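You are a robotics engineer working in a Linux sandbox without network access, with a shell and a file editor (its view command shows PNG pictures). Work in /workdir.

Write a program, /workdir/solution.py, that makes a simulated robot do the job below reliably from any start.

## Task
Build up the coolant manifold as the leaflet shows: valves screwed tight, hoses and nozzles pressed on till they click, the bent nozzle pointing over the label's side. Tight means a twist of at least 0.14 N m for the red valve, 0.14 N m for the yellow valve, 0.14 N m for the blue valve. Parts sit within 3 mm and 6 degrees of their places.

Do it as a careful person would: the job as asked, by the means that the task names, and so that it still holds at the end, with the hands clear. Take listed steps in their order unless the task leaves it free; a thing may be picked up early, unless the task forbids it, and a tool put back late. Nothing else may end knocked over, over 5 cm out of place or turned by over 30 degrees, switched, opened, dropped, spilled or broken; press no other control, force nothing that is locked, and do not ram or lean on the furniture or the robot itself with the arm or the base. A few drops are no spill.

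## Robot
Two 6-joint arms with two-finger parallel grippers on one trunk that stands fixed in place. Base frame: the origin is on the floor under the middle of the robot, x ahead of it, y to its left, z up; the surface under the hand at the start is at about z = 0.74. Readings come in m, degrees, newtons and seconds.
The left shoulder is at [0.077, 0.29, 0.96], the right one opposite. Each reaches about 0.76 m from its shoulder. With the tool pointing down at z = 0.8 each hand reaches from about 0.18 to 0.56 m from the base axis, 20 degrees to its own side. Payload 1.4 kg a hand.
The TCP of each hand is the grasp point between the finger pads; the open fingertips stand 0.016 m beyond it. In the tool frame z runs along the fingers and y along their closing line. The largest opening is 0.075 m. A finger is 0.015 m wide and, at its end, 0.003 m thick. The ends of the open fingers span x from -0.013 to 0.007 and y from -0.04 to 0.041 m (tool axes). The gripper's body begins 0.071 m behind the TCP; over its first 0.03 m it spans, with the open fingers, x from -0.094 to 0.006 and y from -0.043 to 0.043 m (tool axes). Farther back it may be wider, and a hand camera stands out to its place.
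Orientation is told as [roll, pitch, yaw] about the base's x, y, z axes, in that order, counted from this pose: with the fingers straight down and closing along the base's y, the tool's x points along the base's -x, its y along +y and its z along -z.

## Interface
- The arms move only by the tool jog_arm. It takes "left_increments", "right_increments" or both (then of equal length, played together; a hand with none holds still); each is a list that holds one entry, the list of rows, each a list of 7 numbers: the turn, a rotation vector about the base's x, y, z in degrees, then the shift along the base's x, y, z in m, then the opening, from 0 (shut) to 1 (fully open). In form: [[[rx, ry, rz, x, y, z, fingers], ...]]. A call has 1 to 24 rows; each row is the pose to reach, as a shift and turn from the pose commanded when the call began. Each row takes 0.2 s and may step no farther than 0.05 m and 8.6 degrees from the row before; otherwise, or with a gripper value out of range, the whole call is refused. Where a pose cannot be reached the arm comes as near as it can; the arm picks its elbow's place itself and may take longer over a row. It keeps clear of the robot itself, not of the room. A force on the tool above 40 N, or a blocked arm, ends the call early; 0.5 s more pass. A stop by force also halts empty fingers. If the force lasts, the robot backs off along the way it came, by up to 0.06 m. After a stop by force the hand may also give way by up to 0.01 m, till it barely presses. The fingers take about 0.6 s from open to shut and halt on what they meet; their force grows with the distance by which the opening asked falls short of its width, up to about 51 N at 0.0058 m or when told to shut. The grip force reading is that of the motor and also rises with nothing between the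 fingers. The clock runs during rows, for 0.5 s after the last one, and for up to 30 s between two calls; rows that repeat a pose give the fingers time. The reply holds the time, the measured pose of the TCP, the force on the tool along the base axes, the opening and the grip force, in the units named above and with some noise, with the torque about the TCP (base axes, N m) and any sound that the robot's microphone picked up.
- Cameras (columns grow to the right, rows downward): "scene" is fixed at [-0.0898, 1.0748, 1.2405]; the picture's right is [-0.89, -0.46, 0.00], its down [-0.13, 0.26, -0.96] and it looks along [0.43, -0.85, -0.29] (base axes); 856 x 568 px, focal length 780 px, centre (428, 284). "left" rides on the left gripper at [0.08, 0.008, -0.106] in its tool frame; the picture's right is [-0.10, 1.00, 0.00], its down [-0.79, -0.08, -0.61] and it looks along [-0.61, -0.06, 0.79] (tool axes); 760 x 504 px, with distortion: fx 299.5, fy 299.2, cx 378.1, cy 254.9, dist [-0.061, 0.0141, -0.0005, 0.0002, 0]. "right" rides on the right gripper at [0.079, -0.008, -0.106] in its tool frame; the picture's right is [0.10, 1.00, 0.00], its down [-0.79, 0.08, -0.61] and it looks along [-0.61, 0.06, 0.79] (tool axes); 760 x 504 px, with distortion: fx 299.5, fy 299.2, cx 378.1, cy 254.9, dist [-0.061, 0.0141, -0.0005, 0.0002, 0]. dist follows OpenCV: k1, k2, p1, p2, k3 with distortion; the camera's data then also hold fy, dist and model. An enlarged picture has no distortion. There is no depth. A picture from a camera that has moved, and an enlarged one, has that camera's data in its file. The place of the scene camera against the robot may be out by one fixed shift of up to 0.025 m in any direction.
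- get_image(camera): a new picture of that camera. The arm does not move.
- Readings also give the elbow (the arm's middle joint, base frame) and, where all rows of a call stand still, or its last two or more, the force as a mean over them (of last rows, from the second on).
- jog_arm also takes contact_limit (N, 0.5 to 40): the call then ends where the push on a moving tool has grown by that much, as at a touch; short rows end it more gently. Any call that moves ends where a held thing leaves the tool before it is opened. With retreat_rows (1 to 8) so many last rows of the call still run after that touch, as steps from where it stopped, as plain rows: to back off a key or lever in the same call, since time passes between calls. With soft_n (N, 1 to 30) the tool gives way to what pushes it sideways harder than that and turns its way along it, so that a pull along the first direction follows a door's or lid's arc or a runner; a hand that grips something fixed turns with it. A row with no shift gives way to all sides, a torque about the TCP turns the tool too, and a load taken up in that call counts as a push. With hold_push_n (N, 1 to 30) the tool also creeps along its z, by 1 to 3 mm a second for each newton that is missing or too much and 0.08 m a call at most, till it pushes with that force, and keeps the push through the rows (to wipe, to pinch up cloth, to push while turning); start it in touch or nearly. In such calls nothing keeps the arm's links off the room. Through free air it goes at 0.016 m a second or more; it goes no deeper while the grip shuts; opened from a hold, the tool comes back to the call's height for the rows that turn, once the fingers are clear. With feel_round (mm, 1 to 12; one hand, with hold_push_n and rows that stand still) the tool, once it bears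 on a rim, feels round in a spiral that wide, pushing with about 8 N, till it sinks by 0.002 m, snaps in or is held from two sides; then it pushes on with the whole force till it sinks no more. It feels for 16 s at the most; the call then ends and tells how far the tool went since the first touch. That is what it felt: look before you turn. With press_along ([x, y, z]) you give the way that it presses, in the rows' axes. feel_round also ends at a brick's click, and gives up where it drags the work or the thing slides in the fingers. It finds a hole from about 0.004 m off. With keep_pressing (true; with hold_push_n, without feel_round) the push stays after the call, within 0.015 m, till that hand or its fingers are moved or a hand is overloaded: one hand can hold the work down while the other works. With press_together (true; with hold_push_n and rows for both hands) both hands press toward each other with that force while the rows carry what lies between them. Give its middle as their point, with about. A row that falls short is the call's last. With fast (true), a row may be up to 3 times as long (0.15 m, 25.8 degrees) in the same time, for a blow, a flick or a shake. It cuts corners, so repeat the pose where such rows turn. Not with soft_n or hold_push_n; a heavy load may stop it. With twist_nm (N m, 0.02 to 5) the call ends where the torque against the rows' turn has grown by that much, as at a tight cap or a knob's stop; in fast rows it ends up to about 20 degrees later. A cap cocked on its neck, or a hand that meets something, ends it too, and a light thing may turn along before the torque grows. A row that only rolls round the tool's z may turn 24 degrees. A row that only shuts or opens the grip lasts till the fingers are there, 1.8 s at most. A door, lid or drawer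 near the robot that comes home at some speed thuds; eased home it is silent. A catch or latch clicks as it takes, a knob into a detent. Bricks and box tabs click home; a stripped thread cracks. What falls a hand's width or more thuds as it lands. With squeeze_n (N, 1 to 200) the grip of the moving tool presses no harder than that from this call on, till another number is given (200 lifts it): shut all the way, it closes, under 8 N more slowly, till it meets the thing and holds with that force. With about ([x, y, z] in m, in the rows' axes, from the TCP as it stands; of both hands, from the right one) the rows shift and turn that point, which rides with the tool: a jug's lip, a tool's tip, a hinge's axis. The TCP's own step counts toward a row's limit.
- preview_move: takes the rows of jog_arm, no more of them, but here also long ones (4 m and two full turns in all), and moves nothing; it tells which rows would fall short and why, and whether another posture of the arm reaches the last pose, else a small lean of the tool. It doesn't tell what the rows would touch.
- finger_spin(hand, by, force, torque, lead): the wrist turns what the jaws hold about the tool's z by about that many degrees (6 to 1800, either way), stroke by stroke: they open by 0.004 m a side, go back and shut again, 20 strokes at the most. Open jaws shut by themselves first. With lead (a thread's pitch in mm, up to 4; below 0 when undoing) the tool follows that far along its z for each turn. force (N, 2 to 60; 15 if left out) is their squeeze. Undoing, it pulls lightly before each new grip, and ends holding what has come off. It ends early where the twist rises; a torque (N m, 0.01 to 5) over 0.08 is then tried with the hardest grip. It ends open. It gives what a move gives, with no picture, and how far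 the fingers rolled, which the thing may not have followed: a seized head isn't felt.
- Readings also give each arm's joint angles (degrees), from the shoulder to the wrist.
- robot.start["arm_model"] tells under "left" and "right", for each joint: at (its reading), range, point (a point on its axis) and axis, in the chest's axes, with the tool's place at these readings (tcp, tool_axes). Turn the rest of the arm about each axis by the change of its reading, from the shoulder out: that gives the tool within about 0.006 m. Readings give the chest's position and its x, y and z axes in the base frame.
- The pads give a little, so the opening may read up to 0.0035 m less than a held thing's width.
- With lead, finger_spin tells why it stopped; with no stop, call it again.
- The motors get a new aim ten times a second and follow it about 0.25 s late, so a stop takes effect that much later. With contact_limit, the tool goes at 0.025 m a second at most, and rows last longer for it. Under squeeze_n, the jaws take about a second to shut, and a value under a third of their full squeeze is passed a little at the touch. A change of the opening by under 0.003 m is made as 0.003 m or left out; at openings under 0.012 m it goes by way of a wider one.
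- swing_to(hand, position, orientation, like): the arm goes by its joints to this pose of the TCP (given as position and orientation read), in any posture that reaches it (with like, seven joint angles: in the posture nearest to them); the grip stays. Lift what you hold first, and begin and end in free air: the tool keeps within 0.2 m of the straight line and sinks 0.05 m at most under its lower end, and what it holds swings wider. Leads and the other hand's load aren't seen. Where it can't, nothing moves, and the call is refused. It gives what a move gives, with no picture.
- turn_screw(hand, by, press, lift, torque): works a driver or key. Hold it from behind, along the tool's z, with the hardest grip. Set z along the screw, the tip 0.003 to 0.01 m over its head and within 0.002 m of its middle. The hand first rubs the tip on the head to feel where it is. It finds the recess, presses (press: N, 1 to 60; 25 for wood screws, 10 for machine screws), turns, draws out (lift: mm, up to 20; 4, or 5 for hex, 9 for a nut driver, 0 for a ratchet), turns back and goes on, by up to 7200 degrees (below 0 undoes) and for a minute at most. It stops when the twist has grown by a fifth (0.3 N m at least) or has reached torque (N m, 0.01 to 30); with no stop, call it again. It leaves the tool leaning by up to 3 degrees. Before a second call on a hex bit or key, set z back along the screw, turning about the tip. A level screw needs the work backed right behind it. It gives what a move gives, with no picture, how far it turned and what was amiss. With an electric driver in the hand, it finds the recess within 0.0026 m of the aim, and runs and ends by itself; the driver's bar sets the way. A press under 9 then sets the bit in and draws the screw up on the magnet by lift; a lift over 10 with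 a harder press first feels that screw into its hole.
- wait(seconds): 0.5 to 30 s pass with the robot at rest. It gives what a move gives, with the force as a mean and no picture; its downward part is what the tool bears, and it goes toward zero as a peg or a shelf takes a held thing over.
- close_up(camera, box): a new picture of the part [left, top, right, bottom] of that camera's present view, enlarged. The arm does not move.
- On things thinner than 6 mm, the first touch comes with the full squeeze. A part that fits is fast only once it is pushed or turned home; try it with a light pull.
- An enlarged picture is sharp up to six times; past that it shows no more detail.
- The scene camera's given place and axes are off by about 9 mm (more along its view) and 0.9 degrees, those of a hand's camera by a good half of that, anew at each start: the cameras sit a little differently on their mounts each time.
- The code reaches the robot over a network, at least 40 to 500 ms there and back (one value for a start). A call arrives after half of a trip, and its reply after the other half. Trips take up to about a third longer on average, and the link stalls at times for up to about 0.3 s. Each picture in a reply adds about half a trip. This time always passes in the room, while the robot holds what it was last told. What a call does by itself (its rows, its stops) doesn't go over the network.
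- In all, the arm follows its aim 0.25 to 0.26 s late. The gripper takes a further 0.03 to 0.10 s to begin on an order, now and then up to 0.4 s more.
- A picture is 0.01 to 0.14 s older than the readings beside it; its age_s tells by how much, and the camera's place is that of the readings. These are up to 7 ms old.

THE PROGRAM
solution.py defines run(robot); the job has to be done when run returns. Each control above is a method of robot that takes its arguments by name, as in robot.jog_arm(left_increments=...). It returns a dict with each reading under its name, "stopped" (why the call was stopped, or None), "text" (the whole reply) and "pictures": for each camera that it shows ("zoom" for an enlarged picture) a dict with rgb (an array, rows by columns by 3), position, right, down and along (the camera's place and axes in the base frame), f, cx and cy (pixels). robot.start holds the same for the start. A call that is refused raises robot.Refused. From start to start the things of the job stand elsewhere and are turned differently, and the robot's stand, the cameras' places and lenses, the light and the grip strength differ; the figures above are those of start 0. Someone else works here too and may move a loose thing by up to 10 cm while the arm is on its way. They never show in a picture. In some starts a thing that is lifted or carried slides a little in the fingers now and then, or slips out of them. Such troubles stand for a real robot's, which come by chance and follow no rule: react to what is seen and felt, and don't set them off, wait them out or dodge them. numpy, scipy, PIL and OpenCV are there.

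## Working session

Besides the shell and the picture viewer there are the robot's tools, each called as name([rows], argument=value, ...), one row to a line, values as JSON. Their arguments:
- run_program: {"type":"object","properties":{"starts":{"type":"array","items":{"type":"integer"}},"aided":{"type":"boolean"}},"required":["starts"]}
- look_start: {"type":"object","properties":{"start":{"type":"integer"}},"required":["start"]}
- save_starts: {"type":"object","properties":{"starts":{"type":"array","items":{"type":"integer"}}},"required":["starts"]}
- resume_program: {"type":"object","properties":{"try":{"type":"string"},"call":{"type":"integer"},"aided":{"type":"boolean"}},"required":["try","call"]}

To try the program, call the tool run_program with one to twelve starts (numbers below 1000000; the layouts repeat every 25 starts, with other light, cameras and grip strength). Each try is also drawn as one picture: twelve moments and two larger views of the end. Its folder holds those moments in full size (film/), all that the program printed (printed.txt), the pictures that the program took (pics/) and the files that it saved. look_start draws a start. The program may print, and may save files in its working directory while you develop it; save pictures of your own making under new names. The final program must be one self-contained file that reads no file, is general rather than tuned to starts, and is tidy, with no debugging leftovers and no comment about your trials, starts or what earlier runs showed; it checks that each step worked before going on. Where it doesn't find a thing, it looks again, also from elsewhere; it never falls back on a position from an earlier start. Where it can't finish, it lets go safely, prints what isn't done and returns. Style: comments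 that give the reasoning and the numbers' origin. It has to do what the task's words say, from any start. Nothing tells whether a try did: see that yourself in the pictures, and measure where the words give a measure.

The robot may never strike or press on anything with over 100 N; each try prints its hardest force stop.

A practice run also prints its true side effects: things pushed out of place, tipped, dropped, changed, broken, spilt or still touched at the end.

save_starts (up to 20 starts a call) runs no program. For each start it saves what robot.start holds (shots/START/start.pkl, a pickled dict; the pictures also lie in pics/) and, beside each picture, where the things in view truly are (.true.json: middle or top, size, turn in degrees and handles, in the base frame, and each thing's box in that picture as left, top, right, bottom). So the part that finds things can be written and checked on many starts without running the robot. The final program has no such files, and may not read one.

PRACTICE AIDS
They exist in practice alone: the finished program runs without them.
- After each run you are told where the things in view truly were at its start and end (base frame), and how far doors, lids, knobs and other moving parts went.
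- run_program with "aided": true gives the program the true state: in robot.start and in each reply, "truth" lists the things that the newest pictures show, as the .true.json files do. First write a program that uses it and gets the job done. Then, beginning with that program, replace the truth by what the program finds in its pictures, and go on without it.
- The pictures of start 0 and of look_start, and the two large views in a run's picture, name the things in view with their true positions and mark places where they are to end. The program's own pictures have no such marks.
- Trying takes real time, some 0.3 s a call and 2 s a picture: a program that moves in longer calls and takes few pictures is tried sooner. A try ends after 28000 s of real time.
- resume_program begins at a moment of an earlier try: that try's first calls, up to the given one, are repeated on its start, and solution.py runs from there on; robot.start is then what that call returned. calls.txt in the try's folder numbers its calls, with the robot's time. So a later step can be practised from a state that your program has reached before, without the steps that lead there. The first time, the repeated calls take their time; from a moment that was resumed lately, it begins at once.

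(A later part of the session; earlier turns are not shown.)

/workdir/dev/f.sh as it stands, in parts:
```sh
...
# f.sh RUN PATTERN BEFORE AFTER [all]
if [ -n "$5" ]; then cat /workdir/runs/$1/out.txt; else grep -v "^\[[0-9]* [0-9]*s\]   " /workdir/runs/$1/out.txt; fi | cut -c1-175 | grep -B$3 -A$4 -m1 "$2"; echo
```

```bash
cd /workdir/dev; sed -n 330,407p job.py; sed -n 1,270p hands.py
```

```text
        wide, narrow = free * [5, 6, 1, 3, 3, 0.7], free * [1.5, 0.5, 0.03, 2, 0.15, 0.02]
        starts = [(swing, slide, wide) for swing, slide in ((0, 0), (-12, 0), (12, 0), (0, -6), (0, 6), (-25, 0), (25, 0))]
        hidden = silhouette(view, gripper(view.gap, 0.5), inv(arm.mount)) | hidden
        best = None
        for swing, slide, sigma in [(0, 0, narrow)] * again + starts:
            X = nudge(inv(arm.mount) @ H, swing * ways[0] + slide * ways[3])
            tried = fit(view, hidden, kind.body, X, (ways.T * sigma ** 2) @ ways, reaches(view, X, 4, 3))
            best = tried if best is None or tried[2] > best[2] + (0.25 if again else 0.08) else best
            if best[2] > (0.4 if again else 0.8):
                break
        X, _, share = best
        show('held', view, [(kind.body, X)], hidden)
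        note('held', kind.name, round(share, 2), np.round(np.linalg.solve(ways.T, departure(H, arm.mount @ X)), 1), 'gap', arm.gap)
        if share > (0.4 if again else 0.55):
            arm.hold = arm.mount @ X
        elif not again:
            raise Trouble('the %s sits oddly in the fingers' % kind.name)

    def locate(self, view, M, kind, hidden):
        """The manifold's pose as this picture shows it round the part's seat, starting from M."""
        centre = seat_of(kind)
        X = inv(view.camera) @ M @ centre
        body = placed([piece for piece in self.world.fixed_body() if piece[1]], inv(centre))
        X1, _, share = align(view, hidden, body, X)
        show('seat', view, [(body, X1)], hidden)
        note('  seat', round(share, 2), np.round(1000 * departure(X, X1), 1))
        return view.camera @ X1 @ inv(centre) if share > 0.4 else M

    def aim(self, arm, M, apart=True):
        """One enlarged picture of the held part and of what it goes onto, so that the arm's errors cancel between them."""
        kind = arm.load
        target = apply(M @ seat_of(kind), lathe([(-25, 16), (10, 16)], 8))
        view = arm.look(np.vstack([target, apply(arm.tool @ arm.hold, kind.points)]), 0.008)
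        if apart:
            self.feel(arm, view, grown(silhouette(view, self.world.fixed_body(), inv(view.camera) @ M), 5), again=True)
        held = silhouette(view, kind.body, inv(arm.mount) @ arm.hold)
        return self.locate(view, M, kind, grown(view.hidden | held, 3))

    def nearer_columns(self, view, M, kind):
        """The pixels of the fitted parts that stand nearer to the camera than this one; all stand in a row along y."""
        X = inv(view.camera) @ M
        away = {other: abs(inv(X)[1, 3] - seat_of(other)[1, 3]) for other in KINDS}
        nearer = [piece for other, T in self.world.built.items() if away[other] < away[kind]
                  for piece in placed(other.body, T)]
        return grown(silhouette(view, nearer, X), 6)

    def gauge(self, arm, kind, M):
        """Measure a part that stands on its seat and is not yet done; returns the manifold's pose as this arm sees it."""
        guess = self.world.placed[kind]
        view = arm.look(np.vstack([apply(M @ guess, kind.points), apply(M @ guess, lathe([(-20, 16)], 8))]), 0.008)
        whole = placed([piece for piece in self.world.fixed_body() if piece[1]], inv(guess)) + kind.body
        X = inv(view.camera) @ M @ guess
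        X = align(view, view.hidden, whole, X)[0]
        M = self.locate(view, view.camera @ X @ inv(guess), kind, grown(view.hidden | silhouette(view, kind.body, X), 5))
        # A part that has clicked stands true; one that merely rests there may lean by some degrees.
        X, hidden = inv(view.camera) @ M @ guess, view.hidden | self.nearer_columns(view, M, kind)
        lean, off = (1, 0.0007) if kind in self.fast else (3, 0.0015)
        prior = spread([lean, lean, 0.01 if kind.round else 12], [off, off, 0.003])
        starts = [pose(p=dz * UP) for dz in (0, -0.002, 0.002)] if kind.round else about_z([0, -7, 7, -20, 20])
        X, _, share = max((fit(view, hidden, kind.body, X @ start, prior, reaches(view, X, 3)) for start in starts),
                          key=lambda tried: tried[2])
        if kind is NOZZLES[2]:
            note('  mouth', mouth_turn(view, X))
            X = X @ about_z(mouth_turn(view, X))
        _, cover, visible = Patch(view, X[:3, 3], hidden).judge(kind.body, X)
        show('gauge', view, [(kind.body, X)], hidden)
        if visible < 0.15:
            raise Trouble('the %s cannot be seen from here' % kind.name)
        # In the fingers' shade a part shows less of its colour and of its edges, but an empty seat shows next to none.
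        if share < 0.28 or cover < 0.15 or share + cover < 0.72:
            note('gauge failed', share, cover)
            self.lose(kind, 'no longer stands on its seat')
        # Distances along the line of sight are the least sure, so the part is moved along it onto the seat's axis.
        T, eye = inv(M) @ view.camera @ X, apply(inv(M), view.camera[:3, 3])
        sight, off = apply(T, kind.middle) - eye, T[:3, 3] - seat_of(kind)[:3, 3]
        T = self.world.placed[kind] = shifted(T, -sight * (off[:2] @ sight[:2]) / (sight[:2] @ sight[:2] + 0.02 ** 2))
        note('gauge', np.round([share, cover, visible], 2), np.round(1000 * off, 1), np.round(1000 * (T[:3, 3] - seat_of(kind)[:3, 3]), 1), 'tilt', round(np.degrees(np.arccos(min(1, T[2, 2]))), 1), 'turn', round(turn_of(T), 1))
        return M
from job import *
#BEGIN

# ---- The steps of the work -----------------------------------------------------------------------------------------------

# A valve counts as tight at this twist (N m) over the arm's own friction: the task's 0.14, and 0.06 for the reading's
# scatter. The fingers' slip at a squeeze of 38 N limits it to about 0.4.
TIGHT = 0.2


class Hands(Eyes):
    """The single steps of the work."""

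    def approach(self, kind, plan):
        """Go over a loose part and look at it, till what plan makes of that no longer changes. Gives that choice, and
        whether the last look has shown the part."""
        choice = plan(self.world, self.arms, kind)
        arm = choice.arm
        for _ in range(3):
            aimed, (outlook, gap) = choice.over, plan_outlook(self.world, kind, choice)
            arm.opening = gap / 0.075
            self.travel(arm, outlook, hold=3)
            measured = self.sight(arm, kind)
            choice = kind in self.world.loose and plan(self.world, [arm], kind, aimed)
            if not choice:
                raise Trouble('the %s lies otherwise than it seemed to' % kind.name)
            if near(choice.over, aimed):
                break
        return choice, measured

    def drag(self, kind):
        """Draw a part that lies too far off, or hard by something, some centimetres toward the robot, under a finger that
        presses on it with 2 N. It is then sought between where rolling and where sliding would have brought it."""
        choice = self.approach(kind, plan_drag)[0]
        arm, tool = choice.arm, choice.tool
        note('drag', kind.name, arm.hand, round(choice.cost, 1), 1000 * choice.pull, 'q', arm.ik(tool)[0].round())
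        arm.opening = 0.0
        self.travel(arm, choice.over)
        arm.settle(shifted(tool, 0.012 * UP), tolerance=0.004, tries=2)
        note('  down', np.round(1000 * arm.miss(tool), 1), arm.force)
        peek(arm, 'down')
        path = np.array([arm.joints(P) for P in [tool, *between(tool, shifted(tool, choice.pull), 0.006)]])
        pressing = path + 2 * yielding(path, np.zeros((len(path), 3)))[0]
        arm.follow([path[0], pressing[0]], hold=1)
        note('  bears', np.round(1000 * arm.miss(tool), 1), arm.force)
        peek(arm, 'on')
        arm.follow(pressing, hold=1)
        note('  pulled', np.round(1000 * arm.miss(tool), 1), arm.force)
        peek(arm, 'pulled')
        arm.line(shifted(arm.tool, 0.045 * UP), hold=1)
        self.note_place(kind, shifted(self.world.loose[kind], 0.7 * choice.pull))
        self.missed[kind] = 0
        if not self.sight(arm, kind):
            self.lost.add(kind)

    def pick(self, kind, plan, limit):
        """Take a loose part by the grasp that plan gives, unless a close look puts its cost well over the limit, and lift
        it; gives the arm that holds it. The fingers come down in stages, each mended from the readings: to 22 mm (a part's
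        thickness) over the grasp, to 8 mm, and home."""
        choice, measured = self.approach(kind, plan)
        if choice.cost > limit + 3:
            self.missed[kind] += 1
            raise Trouble('the %s is harder to take than it seemed' % kind.name)
        arm = choice.arm
        T, tool, over = self.world.loose[kind], choice.tool, choice.over
        note('pick', kind.name, arm.hand, 'cost', round(choice.cost, 1), 'gap', round(choice.gap, 3), 'slant', round(np.degrees(np.arcsin(tool[2, 1]))), 'lean', round(np.degrees(np.arccos(-T[:3, 2] @ tool[:3, 2]))), 'skew', round(norm(rotvec((inv(T) @ choice.gripped)[:3, :3]))), 'q', arm.ik(tool)[0].round())
        arm.opening, way = choice.gap / 0.075, way_in(tool)
        if not near(arm.tool, over):
            self.travel(arm, over)
        # A slanted grasp scoops the part up. The lower finger has to touch it first, and to stay on the bench: if the
        # upper one touches first, the part rolls under it and lifts the soft arm.
        scoop = abs(tool[2, 1]) > 0.15 and is_lying(T)
        tool = shifted(tool, scoop * 0.2 * (choice.gap - choice.width) * np.sign(tool[2, 1]) * tool[:3, 1])
        start = max(0.022, (over[2, 3] - tool[2, 3]) - 0.025)
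        for height, tolerance, tries in ((start, 0.002, 3), (0.008, 0.003, 1), (0.0, 0.0013, 2)):
            arm.settle(shifted(tool, height * way), tolerance=tolerance, tries=tries)
            note('  down', np.round(1000 * arm.miss(shifted(tool, height * way)), 1), self.latest['stopped'] or '', arm.force)
        peek(arm, 'down')
        if norm(arm.miss(tool)) > 0.015:
            self.missed[kind] += 1
            arm.line(over)
            raise Trouble('the fingers do not get down to the %s' % kind.name)
        if scoop:
            arm.play([arm.bearing(tool, np.zeros(3))(1.5)], hold=1)
            note('  bears', np.round(1000 * arm.miss(tool), 1), arm.force)
            for gap in np.arange(choice.gap - 0.004, choice.width - 0.002, -0.004):
                arm.grip(gap)
            peek(arm, 'closing')
        arm.grip(0.0, rows=3, squeeze_n=200)
        note('  shut', arm.gap, choice.width, np.round(1000 * arm.miss(tool), 1), arm.force)
        peek(arm, 'shut')
        # The pads give 1.5 mm; where they are nearer together than that, they have only nipped the part's rim. No piece of
        # a part is 12 mm wider than where it is held.
        if not (choice.width - 0.0027 if scoop and kind.family == 'nozzle' else 0.003) < arm.gap < choice.width + 0.012:
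            arm.grip(choice.gap)
            arm.line(over)
            self.missed[kind] += 1
            if not measured:
                self.lost.add(kind)
            raise Trouble('the fingers missed the %s' % kind.name)
        arm.load, arm.hold = kind, inv(arm.tool) @ choice.gripped
        arm.hold[1, 3] -= apply(arm.hold, choice.height * UP)[1]
        del self.world.loose[kind]
        arm.line(shifted(arm.tool, 0.06 * UP), step=0.012, hold=2)
        self.check_load(arm)
        peek(arm, 'lifted')
        if arm.miss(tool)[2] < 0.015:
            arm.load = None
            arm.relax()
            arm.grip(choice.gap, rows=2)
            arm.line(over)
            self.lose(kind, 'does not come up')
        return arm

    def lay_aside(self, arm):
        """Lay the held part on a free place before the manifold, turned so that it can be taken for fitting. If the hand
        can't lay it flat, one end goes down first. The fingers open only a little till they are off it, so as not to roll
        it."""
        kind = arm.load
        for pitch in (0, -15, 15, -30, 30, -50, 50):
            T = plan_laying(self.world, self.arms, arm, kind, arm.hold, pitch)
            if T is not None:
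                break
        else:
            raise Trouble('there is no room to lay the %s down' % kind.name)
        tool = T @ inv(arm.hold)
        note('lay', kind.name, 1000 * apply(T, kind.middle), 'heading', round(np.degrees(np.arctan2(T[1, 2], T[0, 2]))), 'q', arm.ik(tool)[0].round())
        self.travel(arm, shifted(tool, 0.035 * UP), hold=1)
        for height in (0.012, 0.005, 0.001):
            arm.settle(shifted(tool, height * UP), tolerance=0.001, tries=1)
        note('  laid', np.round(1000 * arm.miss(tool), 1), arm.force)
        arm.relax()
        self.check_load(arm)
        self.note_place(kind, settled(kind, arm.tool @ arm.hold))
        arm.load, self.missed[kind] = None, 0
        self.laid[kind] += 1
        arm.grip(arm.gap + 0.007, rows=2)
        arm.opening = min(1.0, (arm.gap + 0.010) / 0.075)
        arm.line(shifted(arm.tool, 0.045 * way_in(arm.tool)), step=0.012)

    def put(self, arm):
        """Set the held part into its port or onto its ball, see that it has gone in, and let it stand there; a nozzle is
        pressed home at once. The mouths take about 1.5 mm of error, so the aim is renewed from 12 and from 4 mm over
        them."""
        kind = arm.load
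        self.feel(arm, arm.look(apply(arm.tool @ arm.hold, kind.points), 0.008))
        cost, turn = fitting(self.world, arm, kind, inv(arm.hold)[None])
        note('put', kind.name, cost, turn)
        if not np.isfinite(cost[0]):
            raise Trouble('the %s cannot be fitted as it is held' % kind.name)
        M, seat = self.world.manifold, seat_of(kind) @ about_z(turn[0])
        mouth, rest, arm.clicked = DEPTHS[kind.family], RESTS[kind.family], False
        short, back = 0.0, -unit((M @ seat @ inv(arm.hold))[:3, 2] * [1, 1, 0])

        def goal(height):
            return shifted(M @ seat @ inv(arm.hold), height * UP + short * back)

        def go(height, **options):
            arm.settle(goal(height), point=arm.hold[:3, 3], **options)
            self.check_load(arm)
            note('  at %.0f' % (1000 * height), 1000 * error(), arm.force, 'click' * arm.clicked)

        def error():
            return (arm.tool @ arm.hold - M @ seat)[:3, 3]

        self.travel(arm, goal(mouth + 0.028), hold=1)
        go(mouth + 0.012, tolerance=0.003, tries=2)
        M = self.aim(arm, M)
        # A picture is least sure along its line of sight, so that is the way along which further tries are spread.
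        for short in np.array([0.6 * (kind.family != 'valve'), 1.8, 3.0, -1.0, 1.0, -2.2]) / 1000:
            go(mouth + 0.004, tolerance=0.001, tries=3)
            M = self.aim(arm, M)
            for _ in range(3):
                go(mouth + 0.0015, tolerance=0.0009, tries=2)
                if norm((error() - short * back)[:2]) < 0.0012:
                    break
            for height in np.linspace(mouth, rest - 0.002, 4 if kind.family == 'hose' else 3)[1:]:
                go(height, tolerance=0.0005, tries=1)
            # Friction may hold the soft arm up before the part is down; a few newtons settle that.
            for force in (2, 4):
                if error()[2] > rest + 0.0015:
                    press = arm.bearing(goal(rest), arm.hold[:3, 3])
                    arm.play([press(force)] * 2 + [press(0.5)], hold=1)
                    note('  nudged', force, 1000 * error(), arm.force, 'click' * arm.clicked)
            M = self.aim(arm, M, apart=False)
            off = error()
            note('  in?', 1000 * off)
            # On the rim it stands 4 mm or more higher than when it is in; beside the seat it is over 5 mm off.
            if arm.clicked or off[2] < rest + 0.0025 and norm(off[:2]) < 0.005:
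                if kind.family == 'nozzle':
                    self.press(arm, M @ seat)
                return self.let_go(arm, M, kind.round)
            arm.line(shifted(arm.tool, (mouth + 0.005 - off[2]) * UP), hold=1)
        arm.line(shifted(arm.tool, 0.03 * UP))
        raise Trouble('the %s does not go onto its seat' % kind.name)

    def let_go(self, arm, M, judge=True):
        """Let go of a part on its seat, and judge it if it has clicked."""
        kind, turn = arm.load, turn_of(inv(M) @ arm.tool @ arm.hold)
        if arm.clicked and kind.family != 'valve':
            self.fast.add(kind)
        self.world.placed[kind] = seat_of(kind) @ about_z(turn) if kind in self.fast else resting(kind, turn)
        self.last_seen[kind], arm.load = apply(arm.tool @ arm.hold, kind.middle), None
        arm.relax()
        arm.grip(TOP_GAP, rows=2)
        if judge and kind in self.fast:
            self.gauge(arm, kind, M)
            self.approve(arm, kind)

    def approve(self, arm, kind, metres=0.0018, degrees=2.5):
        """A part is done if it has clicked, and was seen to sit and to point right. What is left of the task's 3 mm and
        6 degrees is for the picture's error."""
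        T = self.world.placed[kind]
        sits, points = (T - seat_of(kind))[2, 3] < metres, kind.round or abs(off_turn(kind, turn_of(T))) < degrees
        if kind in self.fast and sits and points:
            self.world.built[kind] = seat_of(kind) @ about_z(turn_of(self.world.placed.pop(kind)))
            self.withdraw(arm)
        return kind in self.world.built

    def withdraw(self, arm):
        """Take the open fingers off a standing part; 55 mm is more than any part stands up between them."""
        arm.line(shifted(arm.tool, 0.055 * way_out(arm.tool)), step=0.012)

    def straddle(self, arm, kind, G, M):
        """Bring the open fingers round a standing part, to the grasp G in its frame. The part is measured on the way and
        there; gives the manifold's pose as this arm sees it."""
        def goal():
            return M @ shifted(seat_of(kind), (self.world.placed[kind] - seat_of(kind))[2, 3] * UP) @ G

        if not near(arm.tool, goal(), 0.03, 35):
            for other in self.arms:
                if norm((other.tool - goal())[:3, 3]) < 0.05:
                    self.withdraw(other)
            out = way_out(goal()) * (kind.length - G[2, 3] + 0.025)
            arm.opening = WIDE_GAP / 0.075
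            self.travel(arm, shifted(goal(), out), hold=3)
            M = self.gauge(arm, kind, M)
            arm.opening = TOP_GAP / 0.075
            arm.settle(shifted(goal(), 0.5 * out), tolerance=0.003, tries=2)
        arm.line(goal(), step=0.01, hold=2)
        if arm.miss(goal())[2] > 0.012:
            self.withdraw(arm)
            raise Trouble('a finger has come down on the %s' % kind.name)
        return self.gauge(arm, kind, M)

    def nearest_arm(self, kind):
        place = apply(self.world.manifold, seat_of(kind)[:3, 3])
        return min(self.arms, key=lambda arm: norm(arm.tool[:3, 3] - place))

    def screw(self, kind):
        """Turn a valve down stroke by stroke, till the fingers slip on it under a twist over the one asked for, and it is
        seen to be down. A leaning hand can't roll about the valve's axis, so all joints carry it round."""
        plan = plan_screwing(self.world, self.arms, kind, self.nearest_arm(kind))
        if not plan:
            raise Trouble('there is no room to turn the %s' % kind.name)
        arm, lean, first, last = plan
        note('screw', kind.name, arm.hand, lean, first, last)
        M, seat = self.world.manifold, seat_of(kind)

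        def height():
            return (self.world.placed[kind] - seat)[2, 3]

        def facing():
            return turn_of(inv(M) @ arm.tool @ pose(DOWN))

        def hold(heading):
            return grasp(heading, lean, TOP_HOLDS['valve'], across=-0.006)

        def sweep(to, below=0.0, **options):
            """Turn the hand about the valve to this heading; gives the twist that it meets there."""
```

```bash
cd /workdir/dev; sed -n 270,530p hands.py
```

```text
            """Turn the hand about the valve to this heading; gives the twist that it meets there."""
            nonlocal heading
            headings = np.linspace(heading, to, 2 + int(abs(to - heading) / 7.8))[1:]
            tool = M @ shifted(seat, (height() - below) * UP) @ hold(headings)
            heading = to if arm.follow(arm.ik(tool)[0], **options) else facing()
            return arm.twist((M @ seat)[:3, 3])

        def stroke(free, squeeze):
            """One stroke, pressing 1.5 mm down so that the thread takes; whether it ended tight. Slipping fingers walk off
            the valve, so within 1.2 mm of home the twist is read every 35 degrees. It has to be high twice running."""
            sweep(first, hold=1)
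            arm.opening, high, options = 0.0, 0, dict(first=2, squeeze_n=squeeze)
            while heading > last + 5 and high < 2:
                leg = min(heading - last, 15 if high else max(35, 360 * (height() - 0.0012) / PITCH))
                twist = sweep(heading - leg, 0.0015, hold=1, **options) - free
                note('  leg', round(leg), round(twist, 2), arm.gap, arm.force, 1000 * (arm.tool - M @ seat @ grasp(heading, lean, TOP_HOLDS['valve'] + height(), across=-0.006))[:3, 3])
                if arm.gap < 0.012:
                    break
                high, options = high + 1 if twist > TIGHT else 0, {}
                self.world.placed[kind][2, 3] -= np.clip(height(), 0, PITCH * leg / 360)
            arm.grip(VALVE_GAP)
            return high == 2

        heading = gauged = np.clip(facing(), last + 30, first - 30)
        M = self.straddle(arm, kind, hold(heading), M)
        # What the open hand meets is the joints' friction. The squeeze (N) goes up only if the valve won't come tight.
        free = np.clip(sweep(heading - 25, hold=1), 0, 0.15)
        note('  free', round(free, 2))
        for squeeze in (38, 38, 45, 50, 50):
            tight = any(stroke(free, squeeze) for _ in range(2 + int(height() / PITCH * 360 / (first - last))))
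            sweep(gauged, hold=2)
            M = self.gauge(arm, kind, M)
            if tight and height() < 0.0015:
                self.world.built[kind] = seat
                del self.world.placed[kind]
                return self.withdraw(arm)
            self.world.placed[kind][2, 3] = seat[2, 3] + np.clip(height(), 0, 0.006)
        raise Trouble('the %s does not come tight' % kind.name)

    def press(self, arm, seat):
        """Press the held part down in ever harder pulses, up to the task's 30 N, till it clicks; a hose needs more than a
        nozzle. If it never clicks, a pull of 6 N tells whether it is fast all the same: a loose part comes up with the
        hand. A nozzle gives to a pull by some millimetres, so it gets a last push after that."""
        kind, point = arm.load, arm.hold[:3, 3]
        before = apply(arm.tool, point)
        press = arm.bearing(pose(arm.tool[:3, :3], arm.tool[:3, 3] + (seat[:3, 3] - before) * [1, 1, 0]), point)
        for force in (14, 18, 22, 26, 30)[kind.family == 'hose':]:
            arm.play([press(force)] * 3 + [press(1)])
            note('  pressed', force, 1000 * (apply(arm.tool, point) - before), arm.force, 'click' * arm.clicked, arm.gap)
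            self.check_load(arm)
            if arm.clicked or kind in self.fast:
                return
            if seat[2, 3] - apply(arm.tool, point)[2] > 0.008:
                break
        low = apply(arm.tool, point)[2]
        arm.play([press(0), press(-3), press(-6)], hold=2, step=0.02)
        note('  pulled', round(1000 * (apply(arm.tool, point)[2] - low), 1), arm.force, self.latest['stopped'] or '', arm.gap)
        self.check_load(arm)
        if apply(arm.tool, point)[2] - low > 0.006:
            self.world.placed.pop(kind, None)
            arm.line(shifted(arm.tool, 0.02 * UP), hold=2)
            raise Trouble('the %s came off at a light pull' % kind.name)
        arm.play([press(0)] + [press(18)] * 3 + [press(1)])
        self.fast.add(kind)

    def press_from_above(self, kind):
        """Take a part that stands on its ball from above, turn it to point as it should, and press it home. A long turn
        takes several grips."""
        M, height = self.world.manifold, TOP_HOLDS[kind.family]
        for _ in range(6):
            plan = plan_pressing(self.world, self.arms, kind, turn_of(self.world.placed[kind]), self.nearest_arm(kind))
            if not plan:
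                break
            arm, lean, start, low, high = plan
            note('above', kind.name, arm.hand, lean, start, low, high)
            M = self.straddle(arm, kind, grasp(start, lean, height, 0.007), M)
            if self.approve(arm, kind):
                return
            T = self.world.placed[kind]
            turn = 0.0 if kind.round else np.clip(-off_turn(kind, turn_of(T)), low - start, high - start)
            upright = M @ pose(p=T[:3, 3])
            arm.settle(upright @ grasp(start, lean, height, 0.007), tolerance=0.0012, tries=3)
            arm.load, arm.hold, arm.clicked = kind, inv(arm.tool) @ upright @ about_z(turn_of(T)), False
            arm.grip(0.0, rows=3, squeeze_n=200)
            note('  shut', arm.gap, 'turn', round(turn, 1), 1000 * arm.miss(upright @ grasp(start, lean, height, 0.007)))
            self.check_load(arm)
            if abs(turn) > 1:
                tool = upright @ about_z(np.linspace(0, turn, 2 + int(abs(turn) / 7))[1:]) @ inv(upright) @ arm.tool
                arm.follow(arm.ik(shifted(tool, -0.001 * UP))[0], hold=2)
            if kind not in self.fast or (T - seat_of(kind))[2, 3] > 0.001:
                self.press(arm, M @ seat_of(kind))
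            self.let_go(arm, M)
            if kind in self.world.built:
                return
        raise Trouble('the %s does not come to sit and point right' % kind.name)


# ---- The job -------------------------------------------------------------------------------------------------------------

# A part takes two to six steps, and a few more for each time that it is moved or slips. This many mean it won't work.
TRIES = 30
# A grasp that costs more than this is so slanted or so shallow that the part may squirt out of the closing fingers.
RISKY = 15


class Job(Hands):
    """The order of the work, and what to do when a step fails."""

    def move_aside(self, kind):
        """Take the part in whatever way is safest, and lay it down where it is easy to take for fitting. If that is risky
        or has failed, it is only drawn a little way into the open. Over 0.63 m from both shoulders even a poor drag will
        do, as a miss might push the part out of reach."""
        choice, drag = plan_any(self.world, self.arms, kind), plan_drag(self.world, self.arms, kind)
        far = min(norm((self.last_seen[kind] - shoulder)[:2]) for shoulder in SHOULDER.values()) > 0.63
        limit = np.clip(drag.cost + 5, RISKY - 2, RISKY + 5 if far else np.inf) - 5 * self.missed[kind] if drag else np.inf
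        note('aside', kind.name, choice and round(choice.cost, 1), drag and round(drag.cost, 1))
        if drag and (not choice or choice.cost > limit):
            self.drag(kind)
        else:
            self.lay_aside(self.pick(kind, plan_any, limit))

    def make_room(self, kind, place):
        """Move the loose part that lies nearest to this place, other than this kind; 0.16 m is the length of the hand."""
        distances = {other: norm(apply(T, other.middle) - place) for other, T in self.world.loose.items()}
        for other in sorted(distances, key=distances.get):
            if other is not kind and distances[other] < 0.16 and plan_any(self.world, self.arms, other):
                return self.move_aside(other)
        raise Trouble('no hand can get at the %s' % kind.name)

    def seat_blocked(self, kind):
        """Whether no hand has room at this part's seat, at any lean at which the part can be taken off the bench."""
        costs = [lean_costs(self.world, arm, kind, HOLDS[kind.family][0] / 1000) for arm in self.arms]
        return np.isinf(np.array(costs)[:, LEANS > kind.tilt - 40]).all()

    def pick_early(self):
        """Fetch, while that is still easy, one part that the parts fitted before it would put out of reach."""
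        waiting = [kind for kind in KINDS if kind not in self.world.built]
        for n, kind in enumerate(waiting):
            if n and kind in self.world.loose:
                later = self.world.supposing(built={other: seat_of(other) for other in waiting[:n]})
                now, then = plan_any(self.world, self.arms, kind), plan_any(later, self.arms, kind)
                if now and (not then or then.cost > now.cost + 3):
                    note('early', kind.name, now.cost, then and then.cost)
                    self.move_aside(kind)
                    return True
        return False

    def advance(self, kind, tries):
        """One step toward having this part fast, from wherever it is now."""
        world = self.world
        for arm in self.arms:
            if arm.load:
                return self.lay_aside(arm)
        for other in KINDS:
            if other in self.lost and (other is kind or not self.vain[other]):
                return self.search(other)
        if kind in world.placed:
            return self.screw(kind) if kind.family == 'valve' else self.press_from_above(kind)
        if tries < 4 and kind in COLUMNS[0]:
            for _ in range(4):
                if not self.pick_early():
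                    break
        # A risky grasp for fitting is taken only once laying the part down has not helped.
        direct, limit = plan_direct(world, self.arms, kind), RISKY + 12 * self.laid[kind] - 5 * self.missed[kind]
        note('next', kind.name, direct and round(direct.cost, 1), limit)
        if direct and direct.cost < limit:
            self.put(self.pick(kind, plan_direct, limit))
        elif not (plan_any(world, self.arms, kind) or plan_drag(world, self.arms, kind)):
            self.make_room(kind, self.last_seen[kind])
        elif self.seat_blocked(kind):
            self.make_room(kind, apply(world.manifold, seat_of(kind)[:3, 3]) - [0.08, 0, 0])
        else:
            self.move_aside(kind)

    def fit_part(self, kind):
        """Work on a part till it is done. A step that could not even begin may rest on a false reading of where the part
        is, so it is sought anew. The third such step ends the work, as does the third search in vain or the third blocked
        way."""
        idle, blocked = 0, len(self.world.blocked)
        for tries in range(TRIES):
            if kind in self.world.built or max(idle, self.vain[kind], len(self.world.blocked) - blocked) >= 3:
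                break
            clock = self.latest['time']
            try:
                self.advance(kind, tries)
            except Trouble as trouble:
                print('Trying again: %s.' % trouble)
                note('TROUBLE', trouble)
                if self.latest['time'] == clock:
                    idle += 1
                    self.lost.add(kind)
            checkpoint(self, '%03d' % STATE['n'])
        if kind not in self.world.built:
            raise Trouble('the %s could not be fitted' % kind.name)

    def inspect(self, kind):
        """A last look at a nozzle, with the fingertips 45 mm over it. If a later step has moved it, it no longer counts as
        done; as this is a second measurement of a part that has passed, it is given more of the tolerance."""
        tools = self.world.manifold @ seat_of(kind) @ grasp(np.arange(-40, 41, 20.0), 20.0, 0.05, 0.06)
        arm = max(self.arms, key=lambda arm: arm.ik(tools)[1].max() + 10 * (arm is self.nearest_arm(kind)))
        arm.opening = 1.0
        self.travel(arm, tools[arm.ik(tools)[1].argmax()], hold=3)
        self.world.placed[kind] = self.world.built.pop(kind)
        self.gauge(arm, kind, self.world.manifold)
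        self.approve(arm, kind, 0.003, 4.2)

    def build(self):
        """The leaflet's order: valves, hoses, nozzles. A nozzle in its place vouches for all that is under it. Mending one
        may brush its neighbour, so the last looks go round till all three have passed in a row."""
        for kind in KINDS:
            self.fit_part(kind)
        passed = 0
        for kind in 4 * NOZZLES:
            try:
                self.inspect(kind)
            except Trouble as trouble:
                print('At the last look: %s.' % trouble)
                note('TROUBLE', trouble)
            passed = passed + 1 if kind in self.world.built else 1
            self.fit_part(kind)
            if passed == len(NOZZLES):
                break

    def free_hand(self, arm):
        """Lay a held part down; where no place is found, lower it as far as there is room and let go of it there. Fingers
        that stand round a part on its seat are opened and taken off it."""
        if arm.load:
            try:
                return self.lay_aside(arm)
            except Trouble as trouble:
                print('While laying a part down: %s.' % trouble)
        if arm.load:
            tools = shifted(arm.tool, np.outer(np.arange(0, 0.5, 0.004), -UP))
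            room = self.world.clearance(arm, tools, np.vstack([hand_balls(arm.gap), balls_of(arm.load, arm.hold)]))
            arm.line(tools[max(0, (room > 0).argmin() - 1)], hold=1)
        elif not any(norm(arm.tool[:3, 3] - self.last_seen[kind]) < 0.05 for kind in self.world.placed):
            return
        arm.load = None
        arm.grip(TOP_GAP, rows=2)
        self.withdraw(arm)

    def wind_up(self):
        """However far the work has got: leave the hands empty and clear of it, and say what is not done."""
        for step, arm in itertools.product((self.free_hand, self.park), self.arms):
            try:
                step(arm)
            except Trouble as trouble:
                print('While taking the %s hand away: %s.' % (arm.hand, trouble))
        undone = [kind.name for kind in KINDS if kind not in self.world.built]
        print('Not done: the %s.' % ', the '.join(undone) if undone else 'All nine parts are fitted and checked.')


def run(robot):
    job = Job(robot)
    try:
        job.survey()
        job.build()
    except Exception as trouble:  # Whatever has gone wrong, the hands still have to let go and get clear.
        print('The work ends early: %s.' % trouble)
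        note(traceback.format_exc())
    job.wind_up()
```

```bash
cd /workdir/dev; cat world.py
```

```text
from parts import *
#BEGIN

# ---- What stands on the bench, and ways round it -------------------------------------------------------------------------

def solid(x, y, z, radius=0.0):
    """A box (ranges in mm) whose sides are grown by radius; with no extent in x and y it is a cylinder."""
    low, high = np.array([x, y, z], float).T / 1000
    return pose(p=(low + high) / 2), (high - low) / 2, radius / 1000


def cylinder(z0, z1, radius, y=0.0):
    return solid((0, 0), (y, y), (z0, z1), radius)


def solids_of(kind, T):
    """A few simple solids that enclose a part at T."""
    length = kind.length * 1000
    own = {'valve': [cylinder(9, 23, 13.9), cylinder(23, 49, 12.2), cylinder(0, 61, 7)],
           'hose': [cylinder(0, length - 16, 11), cylinder(0, length, 7)],
           'nozzle': [cylinder(0, 17, 11), cylinder(0, length, 6.5)]}[kind.family]
    if not kind.round:
        blade, spout = solid((0, 0), (-13, 13), (27, 43), 3), solid((-18, 0), (0, 0), (25, 34), 4)
        own.append(blade if kind.colour == 'yellow' else spout)
    return [(T @ frame, half, radius) for frame, half, radius in own]


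MANIFOLD_SOLIDS = ([solid((-19.5, 19.5), (-105, 105), (-20, BLOCK_TOP)), solid((-23.5, 23.5), (-129, 129), (-20, 3)),
                    solid((-15, 15), (-123, 123), (-20, 6)), solid((-8, 8), (-113, -105), (-20, 22))]
                   + [cylinder(0, RING_TOP, RING_RADIUS, port[1] * 1000) for port in PORTS.values()])
# The robot's own stand, in the base frame.
STAND = solid((-300, 165), (-500, 500), (0, 900))


def signed(a, b):
    """The distance to a corner's solid from the distances to its two faces; below zero inside."""
    return np.hypot(np.maximum(a, 0), np.maximum(b, 0)) + np.minimum(np.maximum(a, b), 0)


def distance_to(solids, P):
    nearest = np.full(P.shape[:-1], 1.0)
    for frame, half, radius in solids:
        d = np.abs((P - frame[:3, 3]) @ frame[:3, :3]) - half
        across = signed(d[..., 0], d[..., 1]) - radius
        nearest = np.minimum(nearest, signed(across, d[..., 2]))
    return nearest


def finger_thickness(back):
    """In mm, this many mm behind the tip."""
    return 3.5 + 0.2 * back + 0.0015 * back ** 2


def hand_balls(gap):
    """The hand as balls (x, y, z, radius) in the tool frame: points on the fingers' faces, then the gripper's body, its
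    motor, and the camera on its stalk. The sizes are the task's, filled in from pictures of the hand."""
    balls = []
    for back in (0, 7, 15, 24, 35, 50, 70, 87):
        for x in np.linspace(6, np.interp(back, [0, 35, 70], [-11, -42, -94]), 3 + back // 15):
            for out in (0, finger_thickness(back)):
                balls += [(x, side * (gap * 500 + out), 16 - back, 0) for side in (-1, 1)]
    balls += [(x, y, -86, 18) for x in (-80, -44, -8) for y in (-30, 0, 30)]
    balls += [(-44, 0, -125, 42), (-44, 0, -175, 42), (20, 0, -122, 13), (50, 0, -118, 13), (85, 0, -112, 21)]
    return np.array(balls) / 1000


def padded(balls):
    """The body of the hand and the camera get a berth 6 mm wider than the fingers, whose place is better known."""
    return balls + np.outer(0.006 * ramp(-balls[:, 2], 0.0, 0.09), [0, 0, 0, 1])


def wrist_balls(hand, T):
    """The wrist as balls in the base frame, for tool poses T: its tilt motor stands 88 mm out from the hand's axis."""
    centre = T[..., :3, 3] + T[..., :3, :3] @ WRIST_IN_TOOL
    across = unit(np.cross(UP, centre - SHOULDER[hand]))
    out = unit(np.cross(T[..., :3, 2], across))
    back = np.cross(out, across)
    places = [centre + a * out + b * back for a, b in ((0.042, 0), (0.068, 0), (0.02, 0.07))]
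    return np.stack(places, -2), np.array([0.042, 0.042, 0.054])


class Clutter:
    """A height map of all that stands on the bench and is neither the manifold nor a part."""
    CELL, CORNER, SHAPE = 0.0025, np.array([0.15, -0.7]), (320, 560)
    LEVELS = np.r_[0.016, 0.024, np.arange(0.035, 0.3, 0.03)]

    def __init__(self):
        self.grid = self.CORNER + self.CELL * np.stack(np.indices(self.SHAPE), -1)
        self.votes = np.zeros(self.SHAPE + (4,), np.float32)
        self.distances = None

    def add(self, view, known):
        """Enter a picture's votes for each cell: free, taken, wood, paper. A cell is taken where the picture shows no bench
        both at its foot and 10 mm over it; known pixels don't vote, and steep views count most."""
        C = view.camera
        paper = ((view.map('wood') < 0.5) & (view.smooth.min(2) > 1.15 * view.bench_level)).astype(np.float32)
        free, usable = 0, 1
        for height in (0.001, 0.011):
            P = apply(inv(C), np.concatenate([self.grid, np.full(self.SHAPE + (1,), TABLE + height)], -1))
            uv = view.project(P)
            inside = view.inside(uv, 2) & (P[..., 2] > 0.55 * norm(P, axis=-1))
            free = np.maximum(free, inside * (sample(view.map('bench'), uv) > 0.5))
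            usable = usable * inside * (sample(known, uv) == 0)
        usable = np.maximum(usable, free)
        steep = usable * ((C[2, 3] - TABLE) / norm(P, axis=-1)) ** 4
        taken = 1 - free
        votes = 2 * free, taken, taken * sample(view.map('wood'), uv), taken * sample(paper, uv)
        self.votes += np.stack(votes, -1) * steep[..., None]
        self.distances = None

    def forget(self, points):
        """Clear the cells under a part that was taken for clutter before it was found."""
        mask = np.zeros(self.SHAPE, np.uint8)
        draw(mask, ((points[:, :2] - self.CORNER) / self.CELL)[:, ::-1])
        self.votes[(grown(mask, 4) > 0) & (self.votes[..., 2] < 0.5 * self.votes[..., 1])] = 0
        self.distances = None

    def heights(self):
        """Heights go by the stuff: 16 mm for the wooden holders and 35 mm for anything else, and 8 mm more well inside
        an outline, where pegs may stand. Paper at the back is a leaflet on its stand, which rises away at 55 degrees."""
        free, taken, wood, paper = np.moveaxis(self.votes, -1, 0)
        filled = cv2.morphologyEx((taken > free).astype(np.uint8), cv2.MORPH_OPEN, np.ones((3, 3), np.uint8))

        def share(votes):
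            return cv2.blur(votes * filled, (9, 9)) / (cv2.blur(taken * filled, (9, 9)) + 1e-9)

        heights = np.where(share(wood) > 0.3, 0.016, 0.035) * filled
        heights[cv2.distanceTransform(filled, cv2.DIST_L2, 5) * self.CELL > 0.022] += 0.008
        sheet = cv2.morphologyEx((filled * share(paper) > 0.3).astype(np.uint8), cv2.MORPH_OPEN, np.ones((9, 9), np.uint8))
        sheet[self.grid[..., 0] < 0.5] = 0
        behind = np.maximum.accumulate(grown(sheet, 4) & filled, 0)
        return np.maximum(heights, np.minimum(1.4 * self.CELL * behind.cumsum(0), 0.29))

    def distance(self, P):
        """From points to the nearest clutter, which is taken as a stack of slabs with their tops at LEVELS."""
        if self.distances is None:
            heights = self.heights()
            self.distances = np.stack([cv2.distanceTransform((heights <= below).astype(np.uint8), cv2.DIST_L2, 5)
                                       for below in np.r_[0, self.LEVELS[:-1] + 1e-4]], -1) * self.CELL - self.CELL
        cell = np.clip(np.round((P[..., :2] - self.CORNER) / self.CELL), 0, np.array(self.SHAPE) - 1).astype(int)
        across = np.minimum(self.distances[cell[..., 0], cell[..., 1]], 1)
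        over = (P[..., 2:] - TABLE - self.LEVELS).astype(np.float32)
        return np.where((across > 0) & (over > 0), np.hypot(across, over), np.maximum(across, over)).min(-1)


class World:
    """Where everything is. A part is loose (with its pose in the base frame), placed on its seat but not yet done, or built
    (both with their pose in the manifold's frame). blocked holds the tool poses that an arm could not get to."""

    def __init__(self, calibration):
        self.calibration, self.clutter = calibration, Clutter()
        self.loose, self.placed, self.built, self.blocked = {}, {}, {}, []

    @property
    def manifold(self):
        return self.calibration.manifold

    def supposing(self, loose=(), built=()):
        """The same world with some parts put elsewhere or fitted."""
        other = copy.copy(self)
        other.built = {**self.built, **dict(built)}
        other.loose = {kind: T for kind, T in {**self.loose, **dict(loose)}.items() if kind not in other.built}
        return other

    def fixed_body(self):
        """The manifold with all that is built on it."""
        return MANIFOLD + [piece for kind, T in self.built.items() for piece in placed(kind.body, T)]

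    def solids(self, without=()):
        M = self.manifold
        things = [(kind, M @ T) for kind, T in {**self.built, **self.placed}.items()] + list(self.loose.items())
        return ([STAND] + [(M @ frame, half, radius) for frame, half, radius in MANIFOLD_SOLIDS]
                + [piece for kind, T in things if kind not in without for piece in solids_of(kind, T)])

    def distance(self, P, without=()):
        """From points to the nearest thing on the bench, but for these kinds of part; it is true up to 0.08 m."""
        nearest = np.minimum(self.clutter.distance(P), 0.11)
        flat, out = P.reshape(-1, 3), nearest.reshape(-1)
        for piece in self.solids(without):
            reach = np.abs(piece[0][:3, :3]) @ (piece[1] + [piece[2], piece[2], 0]) + 0.08
            close = np.nonzero((np.abs(flat - piece[0][:3, 3]) < reach).all(1))[0]
            out[close] = np.minimum(out[close], distance_to([piece], flat[close]))
        return nearest

    def clearance(self, arm, T, balls, without=(), floor=True):
        """The least room round the wrist and these balls of the hand, for each tool pose."""
        wrist, radii = wrist_balls(arm.hand, T)
        P = np.concatenate([apply(T, balls[:, :3]), wrist], -2)
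        nearest = self.distance(P, without)
        return ((np.minimum(nearest, P[..., 2] - TABLE) if floor else nearest) - np.r_[balls[:, 3], radii]).min(-1)

    def rise(self, arm, q, balls):
        """Joint angles straight up from q, every 20 mm, till the hand has 40 mm of room. Nothing on the bench overhangs, so
        this is the safe way out from among things, and in. A far-stretched arm draws in as it rises."""
        T = arm.fk(q)
        Q = np.array([q] + [arm.joints(shifted(T, up * UP), elbow=min(q[2], 45)) for up in np.arange(0.02, 0.25, 0.02)])
        return list(Q[:np.minimum(self.clearance(arm, arm.fk(Q), balls), 0.04).argmax() + 1])

    def spare(self, arm, route, balls):
        """How much more room a route has than it needs: 35 mm, as a fast arm cuts corners, but less near its ends."""
        T = arm.fk(subdivide(arm.hand, route, 0.015, 6))
        room = self.clearance(arm, T, balls)
        gone = np.r_[0, np.cumsum(norm(np.diff(T[:, :3, 3], axis=0), axis=1))]
        needed = np.minimum(0.035, np.minimum(0.7 * room[0] + 0.25 * gone, 0.7 * room[-1] + 0.25 * (gone[-1] - gone)))
        return (room - needed)[1:-1].min(initial=1.0)

    def route(self, arm, goal, balls):
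        """Joint waypoints to the goal: straight there if that is short and free, else up, across by the lowest free way,
        and down. The arm trails by a quarter of a second, so it stands for two rows before it goes down."""
        if near(arm.tool, arm.fk(goal), 0.06, 45) and self.spare(arm, [arm.q, goal], balls) >= 0:
            return [goal]
        up, down = self.rise(arm, arm.q, balls), self.rise(arm, goal, balls)[::-1]
        # The ways across: level, with the shoulder ever more raised, and at last by way of a high, drawn-in posture.
        a, b, lift, high = up[-1], down[0], np.array([0, -1.0, 0, 0, 0, 0]), np.array([0, -10, 95, 20, 0, 0])
        ways = [[]] + [[(a + b) / 2 + angle * lift] for angle in (8, 16, 26)]
        ways += [[a + first * lift, b + last * lift]
                 for first, last in ((8, 8), (4, 18), (18, 4), (18, 18), (30, 30), (45, 45))]
        ways += [[high + keep * (a - high), high + keep * (b - high)]
                 for keep in ([1, 0, 0, 0, 1, 1], [1, 0, 0, 1, 1, 1], [1, 0.5, 0.5, 0.5, 1, 1])]
        best = -np.inf, []
        for way in ways:
            best = max(best, (self.spare(arm, [a, *way, b], balls), way), key=lambda entry: entry[0])
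            if best[0] >= 0:
                break
        return up[1:] + best[1] + [b] * 2 * (len(down) > 1) + down
```

```bash
cd /workdir/runs; for f in 06[0-9]_*/out.txt 070_*/out.txt 075_*/out.txt; do grep -q "not in the fingers" $f && awk -v F=$f '/TROUBLE.*not in the fingers/{t=$0; p=prev; w=1} /found/{if(w){print F, "|", substr(p,1,70), "|", substr($0,1,150); w=0}} !/TROUBLE/{prev=$0}' $f; done | sed 's#/out.txt##' | cut -c1-250 | head -120
```

```text
060_start616 | [476 1072s] STOP stopped in row 22 (right hand): the held thing left t | [481 1084s] found jet nozzle [ 297.05 -252.1   748.18] [ -0.66 -22.43 -44.52] [  0.84   1.   341.84]
060_start622 | [255 615s] STOP stopped in row 5 (left hand): the held thing left the  | [260 622s] found blue valve [403.65 352.73 752.42] [  66.61   10.97 -138.75] [  0.71   0.88 257.35]
064_start609 | [243 506s] STOP stopped in row 6 (left hand): the held thing left the  | [250 516s] found blue valve [252.12  28.82 751.49] [-48.5  116.32 -63.73] [  0.56   0.94 305.64]
064_start609 | [611 1126s]   pressed 30 [-26.5   23.07 -48.8 ] [-2.8  1.7 -0.8]  0.0 | [620 1142s] found bent nozzle [ 528.05 -102.96  909.24] [ 35.41 -28.8   68.61] [  0.83   0.95 185.55]
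064_start619 | [624 1256s] STOP stopped in row 5 (right hand): the held thing left th | [629 1265s] found fan nozzle [ 499.66 -190.96  749.37] [  28.72   24.8  -144.73] [  0.89   0.98 496.02]
064_start620 | [77 176s] STOP stopped in row 11 (left hand): the held thing left the  | [82 183s] found red valve [419.3  163.52 751.96] [  16.17 -115.39 -124.52] [  0.81   0.95 450.48]
064_start635 | [584 1164s] STOP stopped in row 8 (right hand): the held thing left th | [589 1172s] found jet nozzle [ 435.76 -236.58  747.6 ] [ 11.62  72.66 -73.3 ] [  0.82   1.   312.8 ]
064_start638 | [74 146s] STOP stopped in row 7 (left hand): the held thing left the t | [79 153s] found red valve [340.05  90.51 751.88] [ -9.16 -11.94 -63.54] [  0.71   0.97 377.96]
064_start638 | [192 394s]   laid [1.4 0.1 1.3] [0.  0.4 1. ] | [197 403s] found yellow valve [271.99 -83.2  752.62] [-32.81  48.28  -8.59] [  0.8    0.91 469.58]
064_start638 | [415 868s] STOP stopped in row 10 (right hand): the held thing left th | [420 874s] found short hose [ 440.98 -255.39  749.62] [  12.01   -6.   -138.99] [  0.81   0.75 286.08]
065_start708 | [78 189s] STOP stopped in row 12 (left hand): the held thing left the  | [83 198s] found red valve [334.75 171.04 752.5 ] [-87.31 -64.61 -75.  ] [  0.69   0.93 308.82]
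065_start714 | [96 223s] STOP stopped in row 7 (left hand): the held thing left the t | [103 234s] found red valve [413.24 316.84 752.81] [ 24.25  58.05 -81.9 ] [  0.76   0.85 344.43]
065_start714 | [429 1032s] STOP stopped in row 4 (right hand): the held thing left th | [434 1041s] found short hose [657.19 -80.84 748.75] [ 12.94 -12.66 -39.86] [  0.75   0.9  328.08]
065_start714 | [683 1577s] STOP stopped in row 20 (right hand): the held thing left t | [688 1587s] found bent nozzle [ 427.18 -132.31  749.94] [  7.37 170.3  -48.84] [  0.99   0.85 276.89]
065_start722 | [534 1094s] STOP stopped in row 12 (right hand): the held thing left t | [539 1100s] found medium hose [371.49 136.56 750.28] [ -17.59  173.2  -174.52] [  0.75   0.96 416.9 ]
065_start722 | [659 1332s] STOP stopped in row 6 (right hand): the held thing left th | [664 1342s] found fan nozzle [ 277.8  -127.33  747.72] [  9.99 -13.47 -68.41] [  0.91   1.   522.43]
068_start812 | [260 562s] STOP stopped in row 18 (right hand): the held thing left th | [265 568s] found blue valve [362.69 -61.55 751.4 ] [ -80.88   -1.76 -201.91] [  0.82   0.98 395.24]
068_start812 | [567 1155s] STOP stopped in row 11 (right hand): the held thing left t | [572 1162s] found fan nozzle [ 529.36 -269.08  749.37] [  40.81  -48.35 -216.21] [  0.81   0.62 114.88]
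068_start814 | [566 1309s] STOP stopped in row 14 (right hand): the held thing left t | [571 1318s] found bent nozzle [ 451.54 -175.57  749.79] [  29.1   122.73 -124.33] [  0.97   0.85 254.78]
070_start805 | [495 983s] STOP stopped in row 5 (right hand): the held thing left the | [502 993s] found short hose [ 324.43 -286.55  751.32] [ 15.27  21.48 -81.19] [  0.76   0.92 460.95]
070_start808 | [99 220s] STOP stopped in row 12 (left hand): the held thing left the  | [104 226s] found red valve [417.94  61.29 751.35] [ -19.41  -33.27 -137.19] [  0.73   0.86 377.48]
070_start808 | [380 879s] STOP stopped in row 10 (right hand): the held thing left th | [405 933s] found long hose [ 449.03 -428.4   751.29] [ -86.43 -370.9  -149.71] [  0.83   0.75 320.33]
070_start848 | [523 1003s] STOP stopped in row 10 (right hand): the held thing left t | [528 1009s] found jet nozzle [314.4  -59.76 747.75] [ -84.88  -52.3  -166.35] [  0.86   0.97 251.7 ]
075_start906 | [60 121s] STOP stopped in row 6 (left hand): the held thing left the t | [65 130s] found bent nozzle [525.89  38.21 749.24] [  2.5   -0.1  -54.67] [  0.9    0.87 210.5 ] tilt 101
075_start906 | [107 230s] STOP stopped in row 7 (left hand): the held thing left the  | [112 239s] found red valve [348.44 211.01 751.59] [ -2.78 -24.53 -66.61] [  0.43   0.89 333.89] tilt 100
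075_start906 | [546 1092s] STOP stopped in row 22 (right hand): the held thing left t | [551 1102s] found fan nozzle [ 385.28 -255.    747.68] [ -7.09 -49.3  -43.88] [  0.86   1.   483.98] tilt 102
075_start907 | [343 735s] STOP stopped in row 7 (right hand): the held thing left the | [348 743s] found long hose [ 708.42 -344.14  750.  ] [102.98 -15.31 -94.17] [  0.63   0.95 528.57] tilt 93
075_start911 | [386 872s] STOP stopped in row 6 (right hand): the held thing left the | [391 880s] found short hose [ 371.04 -226.77  750.58] [ -40.46   27.64 -108.54] [  0.78   0.72 204.14] tilt 90
075_start911 | [444 977s]   laid [ 3.2 -0.9 16.5] [-0.6 -0.1 13.9] | [449 986s] found medium hose [ 392.32 -324.74  750.25] [ -2.98  -7.37 -25.47] [  0.69   0.72 204.03] tilt 91
075_start915 | [168 349s] STOP stopped in row 1 (right hand): the held thing left the | [173 357s] found yellow valve [305.49 -98.27 752.  ] [ 29.55  -3.86 -45.71] [  0.78   0.97 417.96] tilt 97
075_start917 | [79 171s] STOP stopped in row 6 (left hand): the held thing left the t | [84 179s] found red valve [360.44 100.38 752.06] [ 23.58  10.59 -64.14] [  0.64   0.97 351.42] tilt 98
075_start917 | [403 890s] STOP stopped in row 6 (right hand): the held thing left the | [412 908s] found short hose [248.72 229.37 750.82] [ -93.53  128.14 -219.54] [  0.8    0.88 326.91] tilt 89
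075_start917 | [622 1282s] STOP stopped in row 10 (right hand): the held thing left t | [627 1288s] found bent nozzle [232.5   19.77 749.51] [-182.64  227.11 -204.92] [  0.95   0.97 312.26] tilt 97
```

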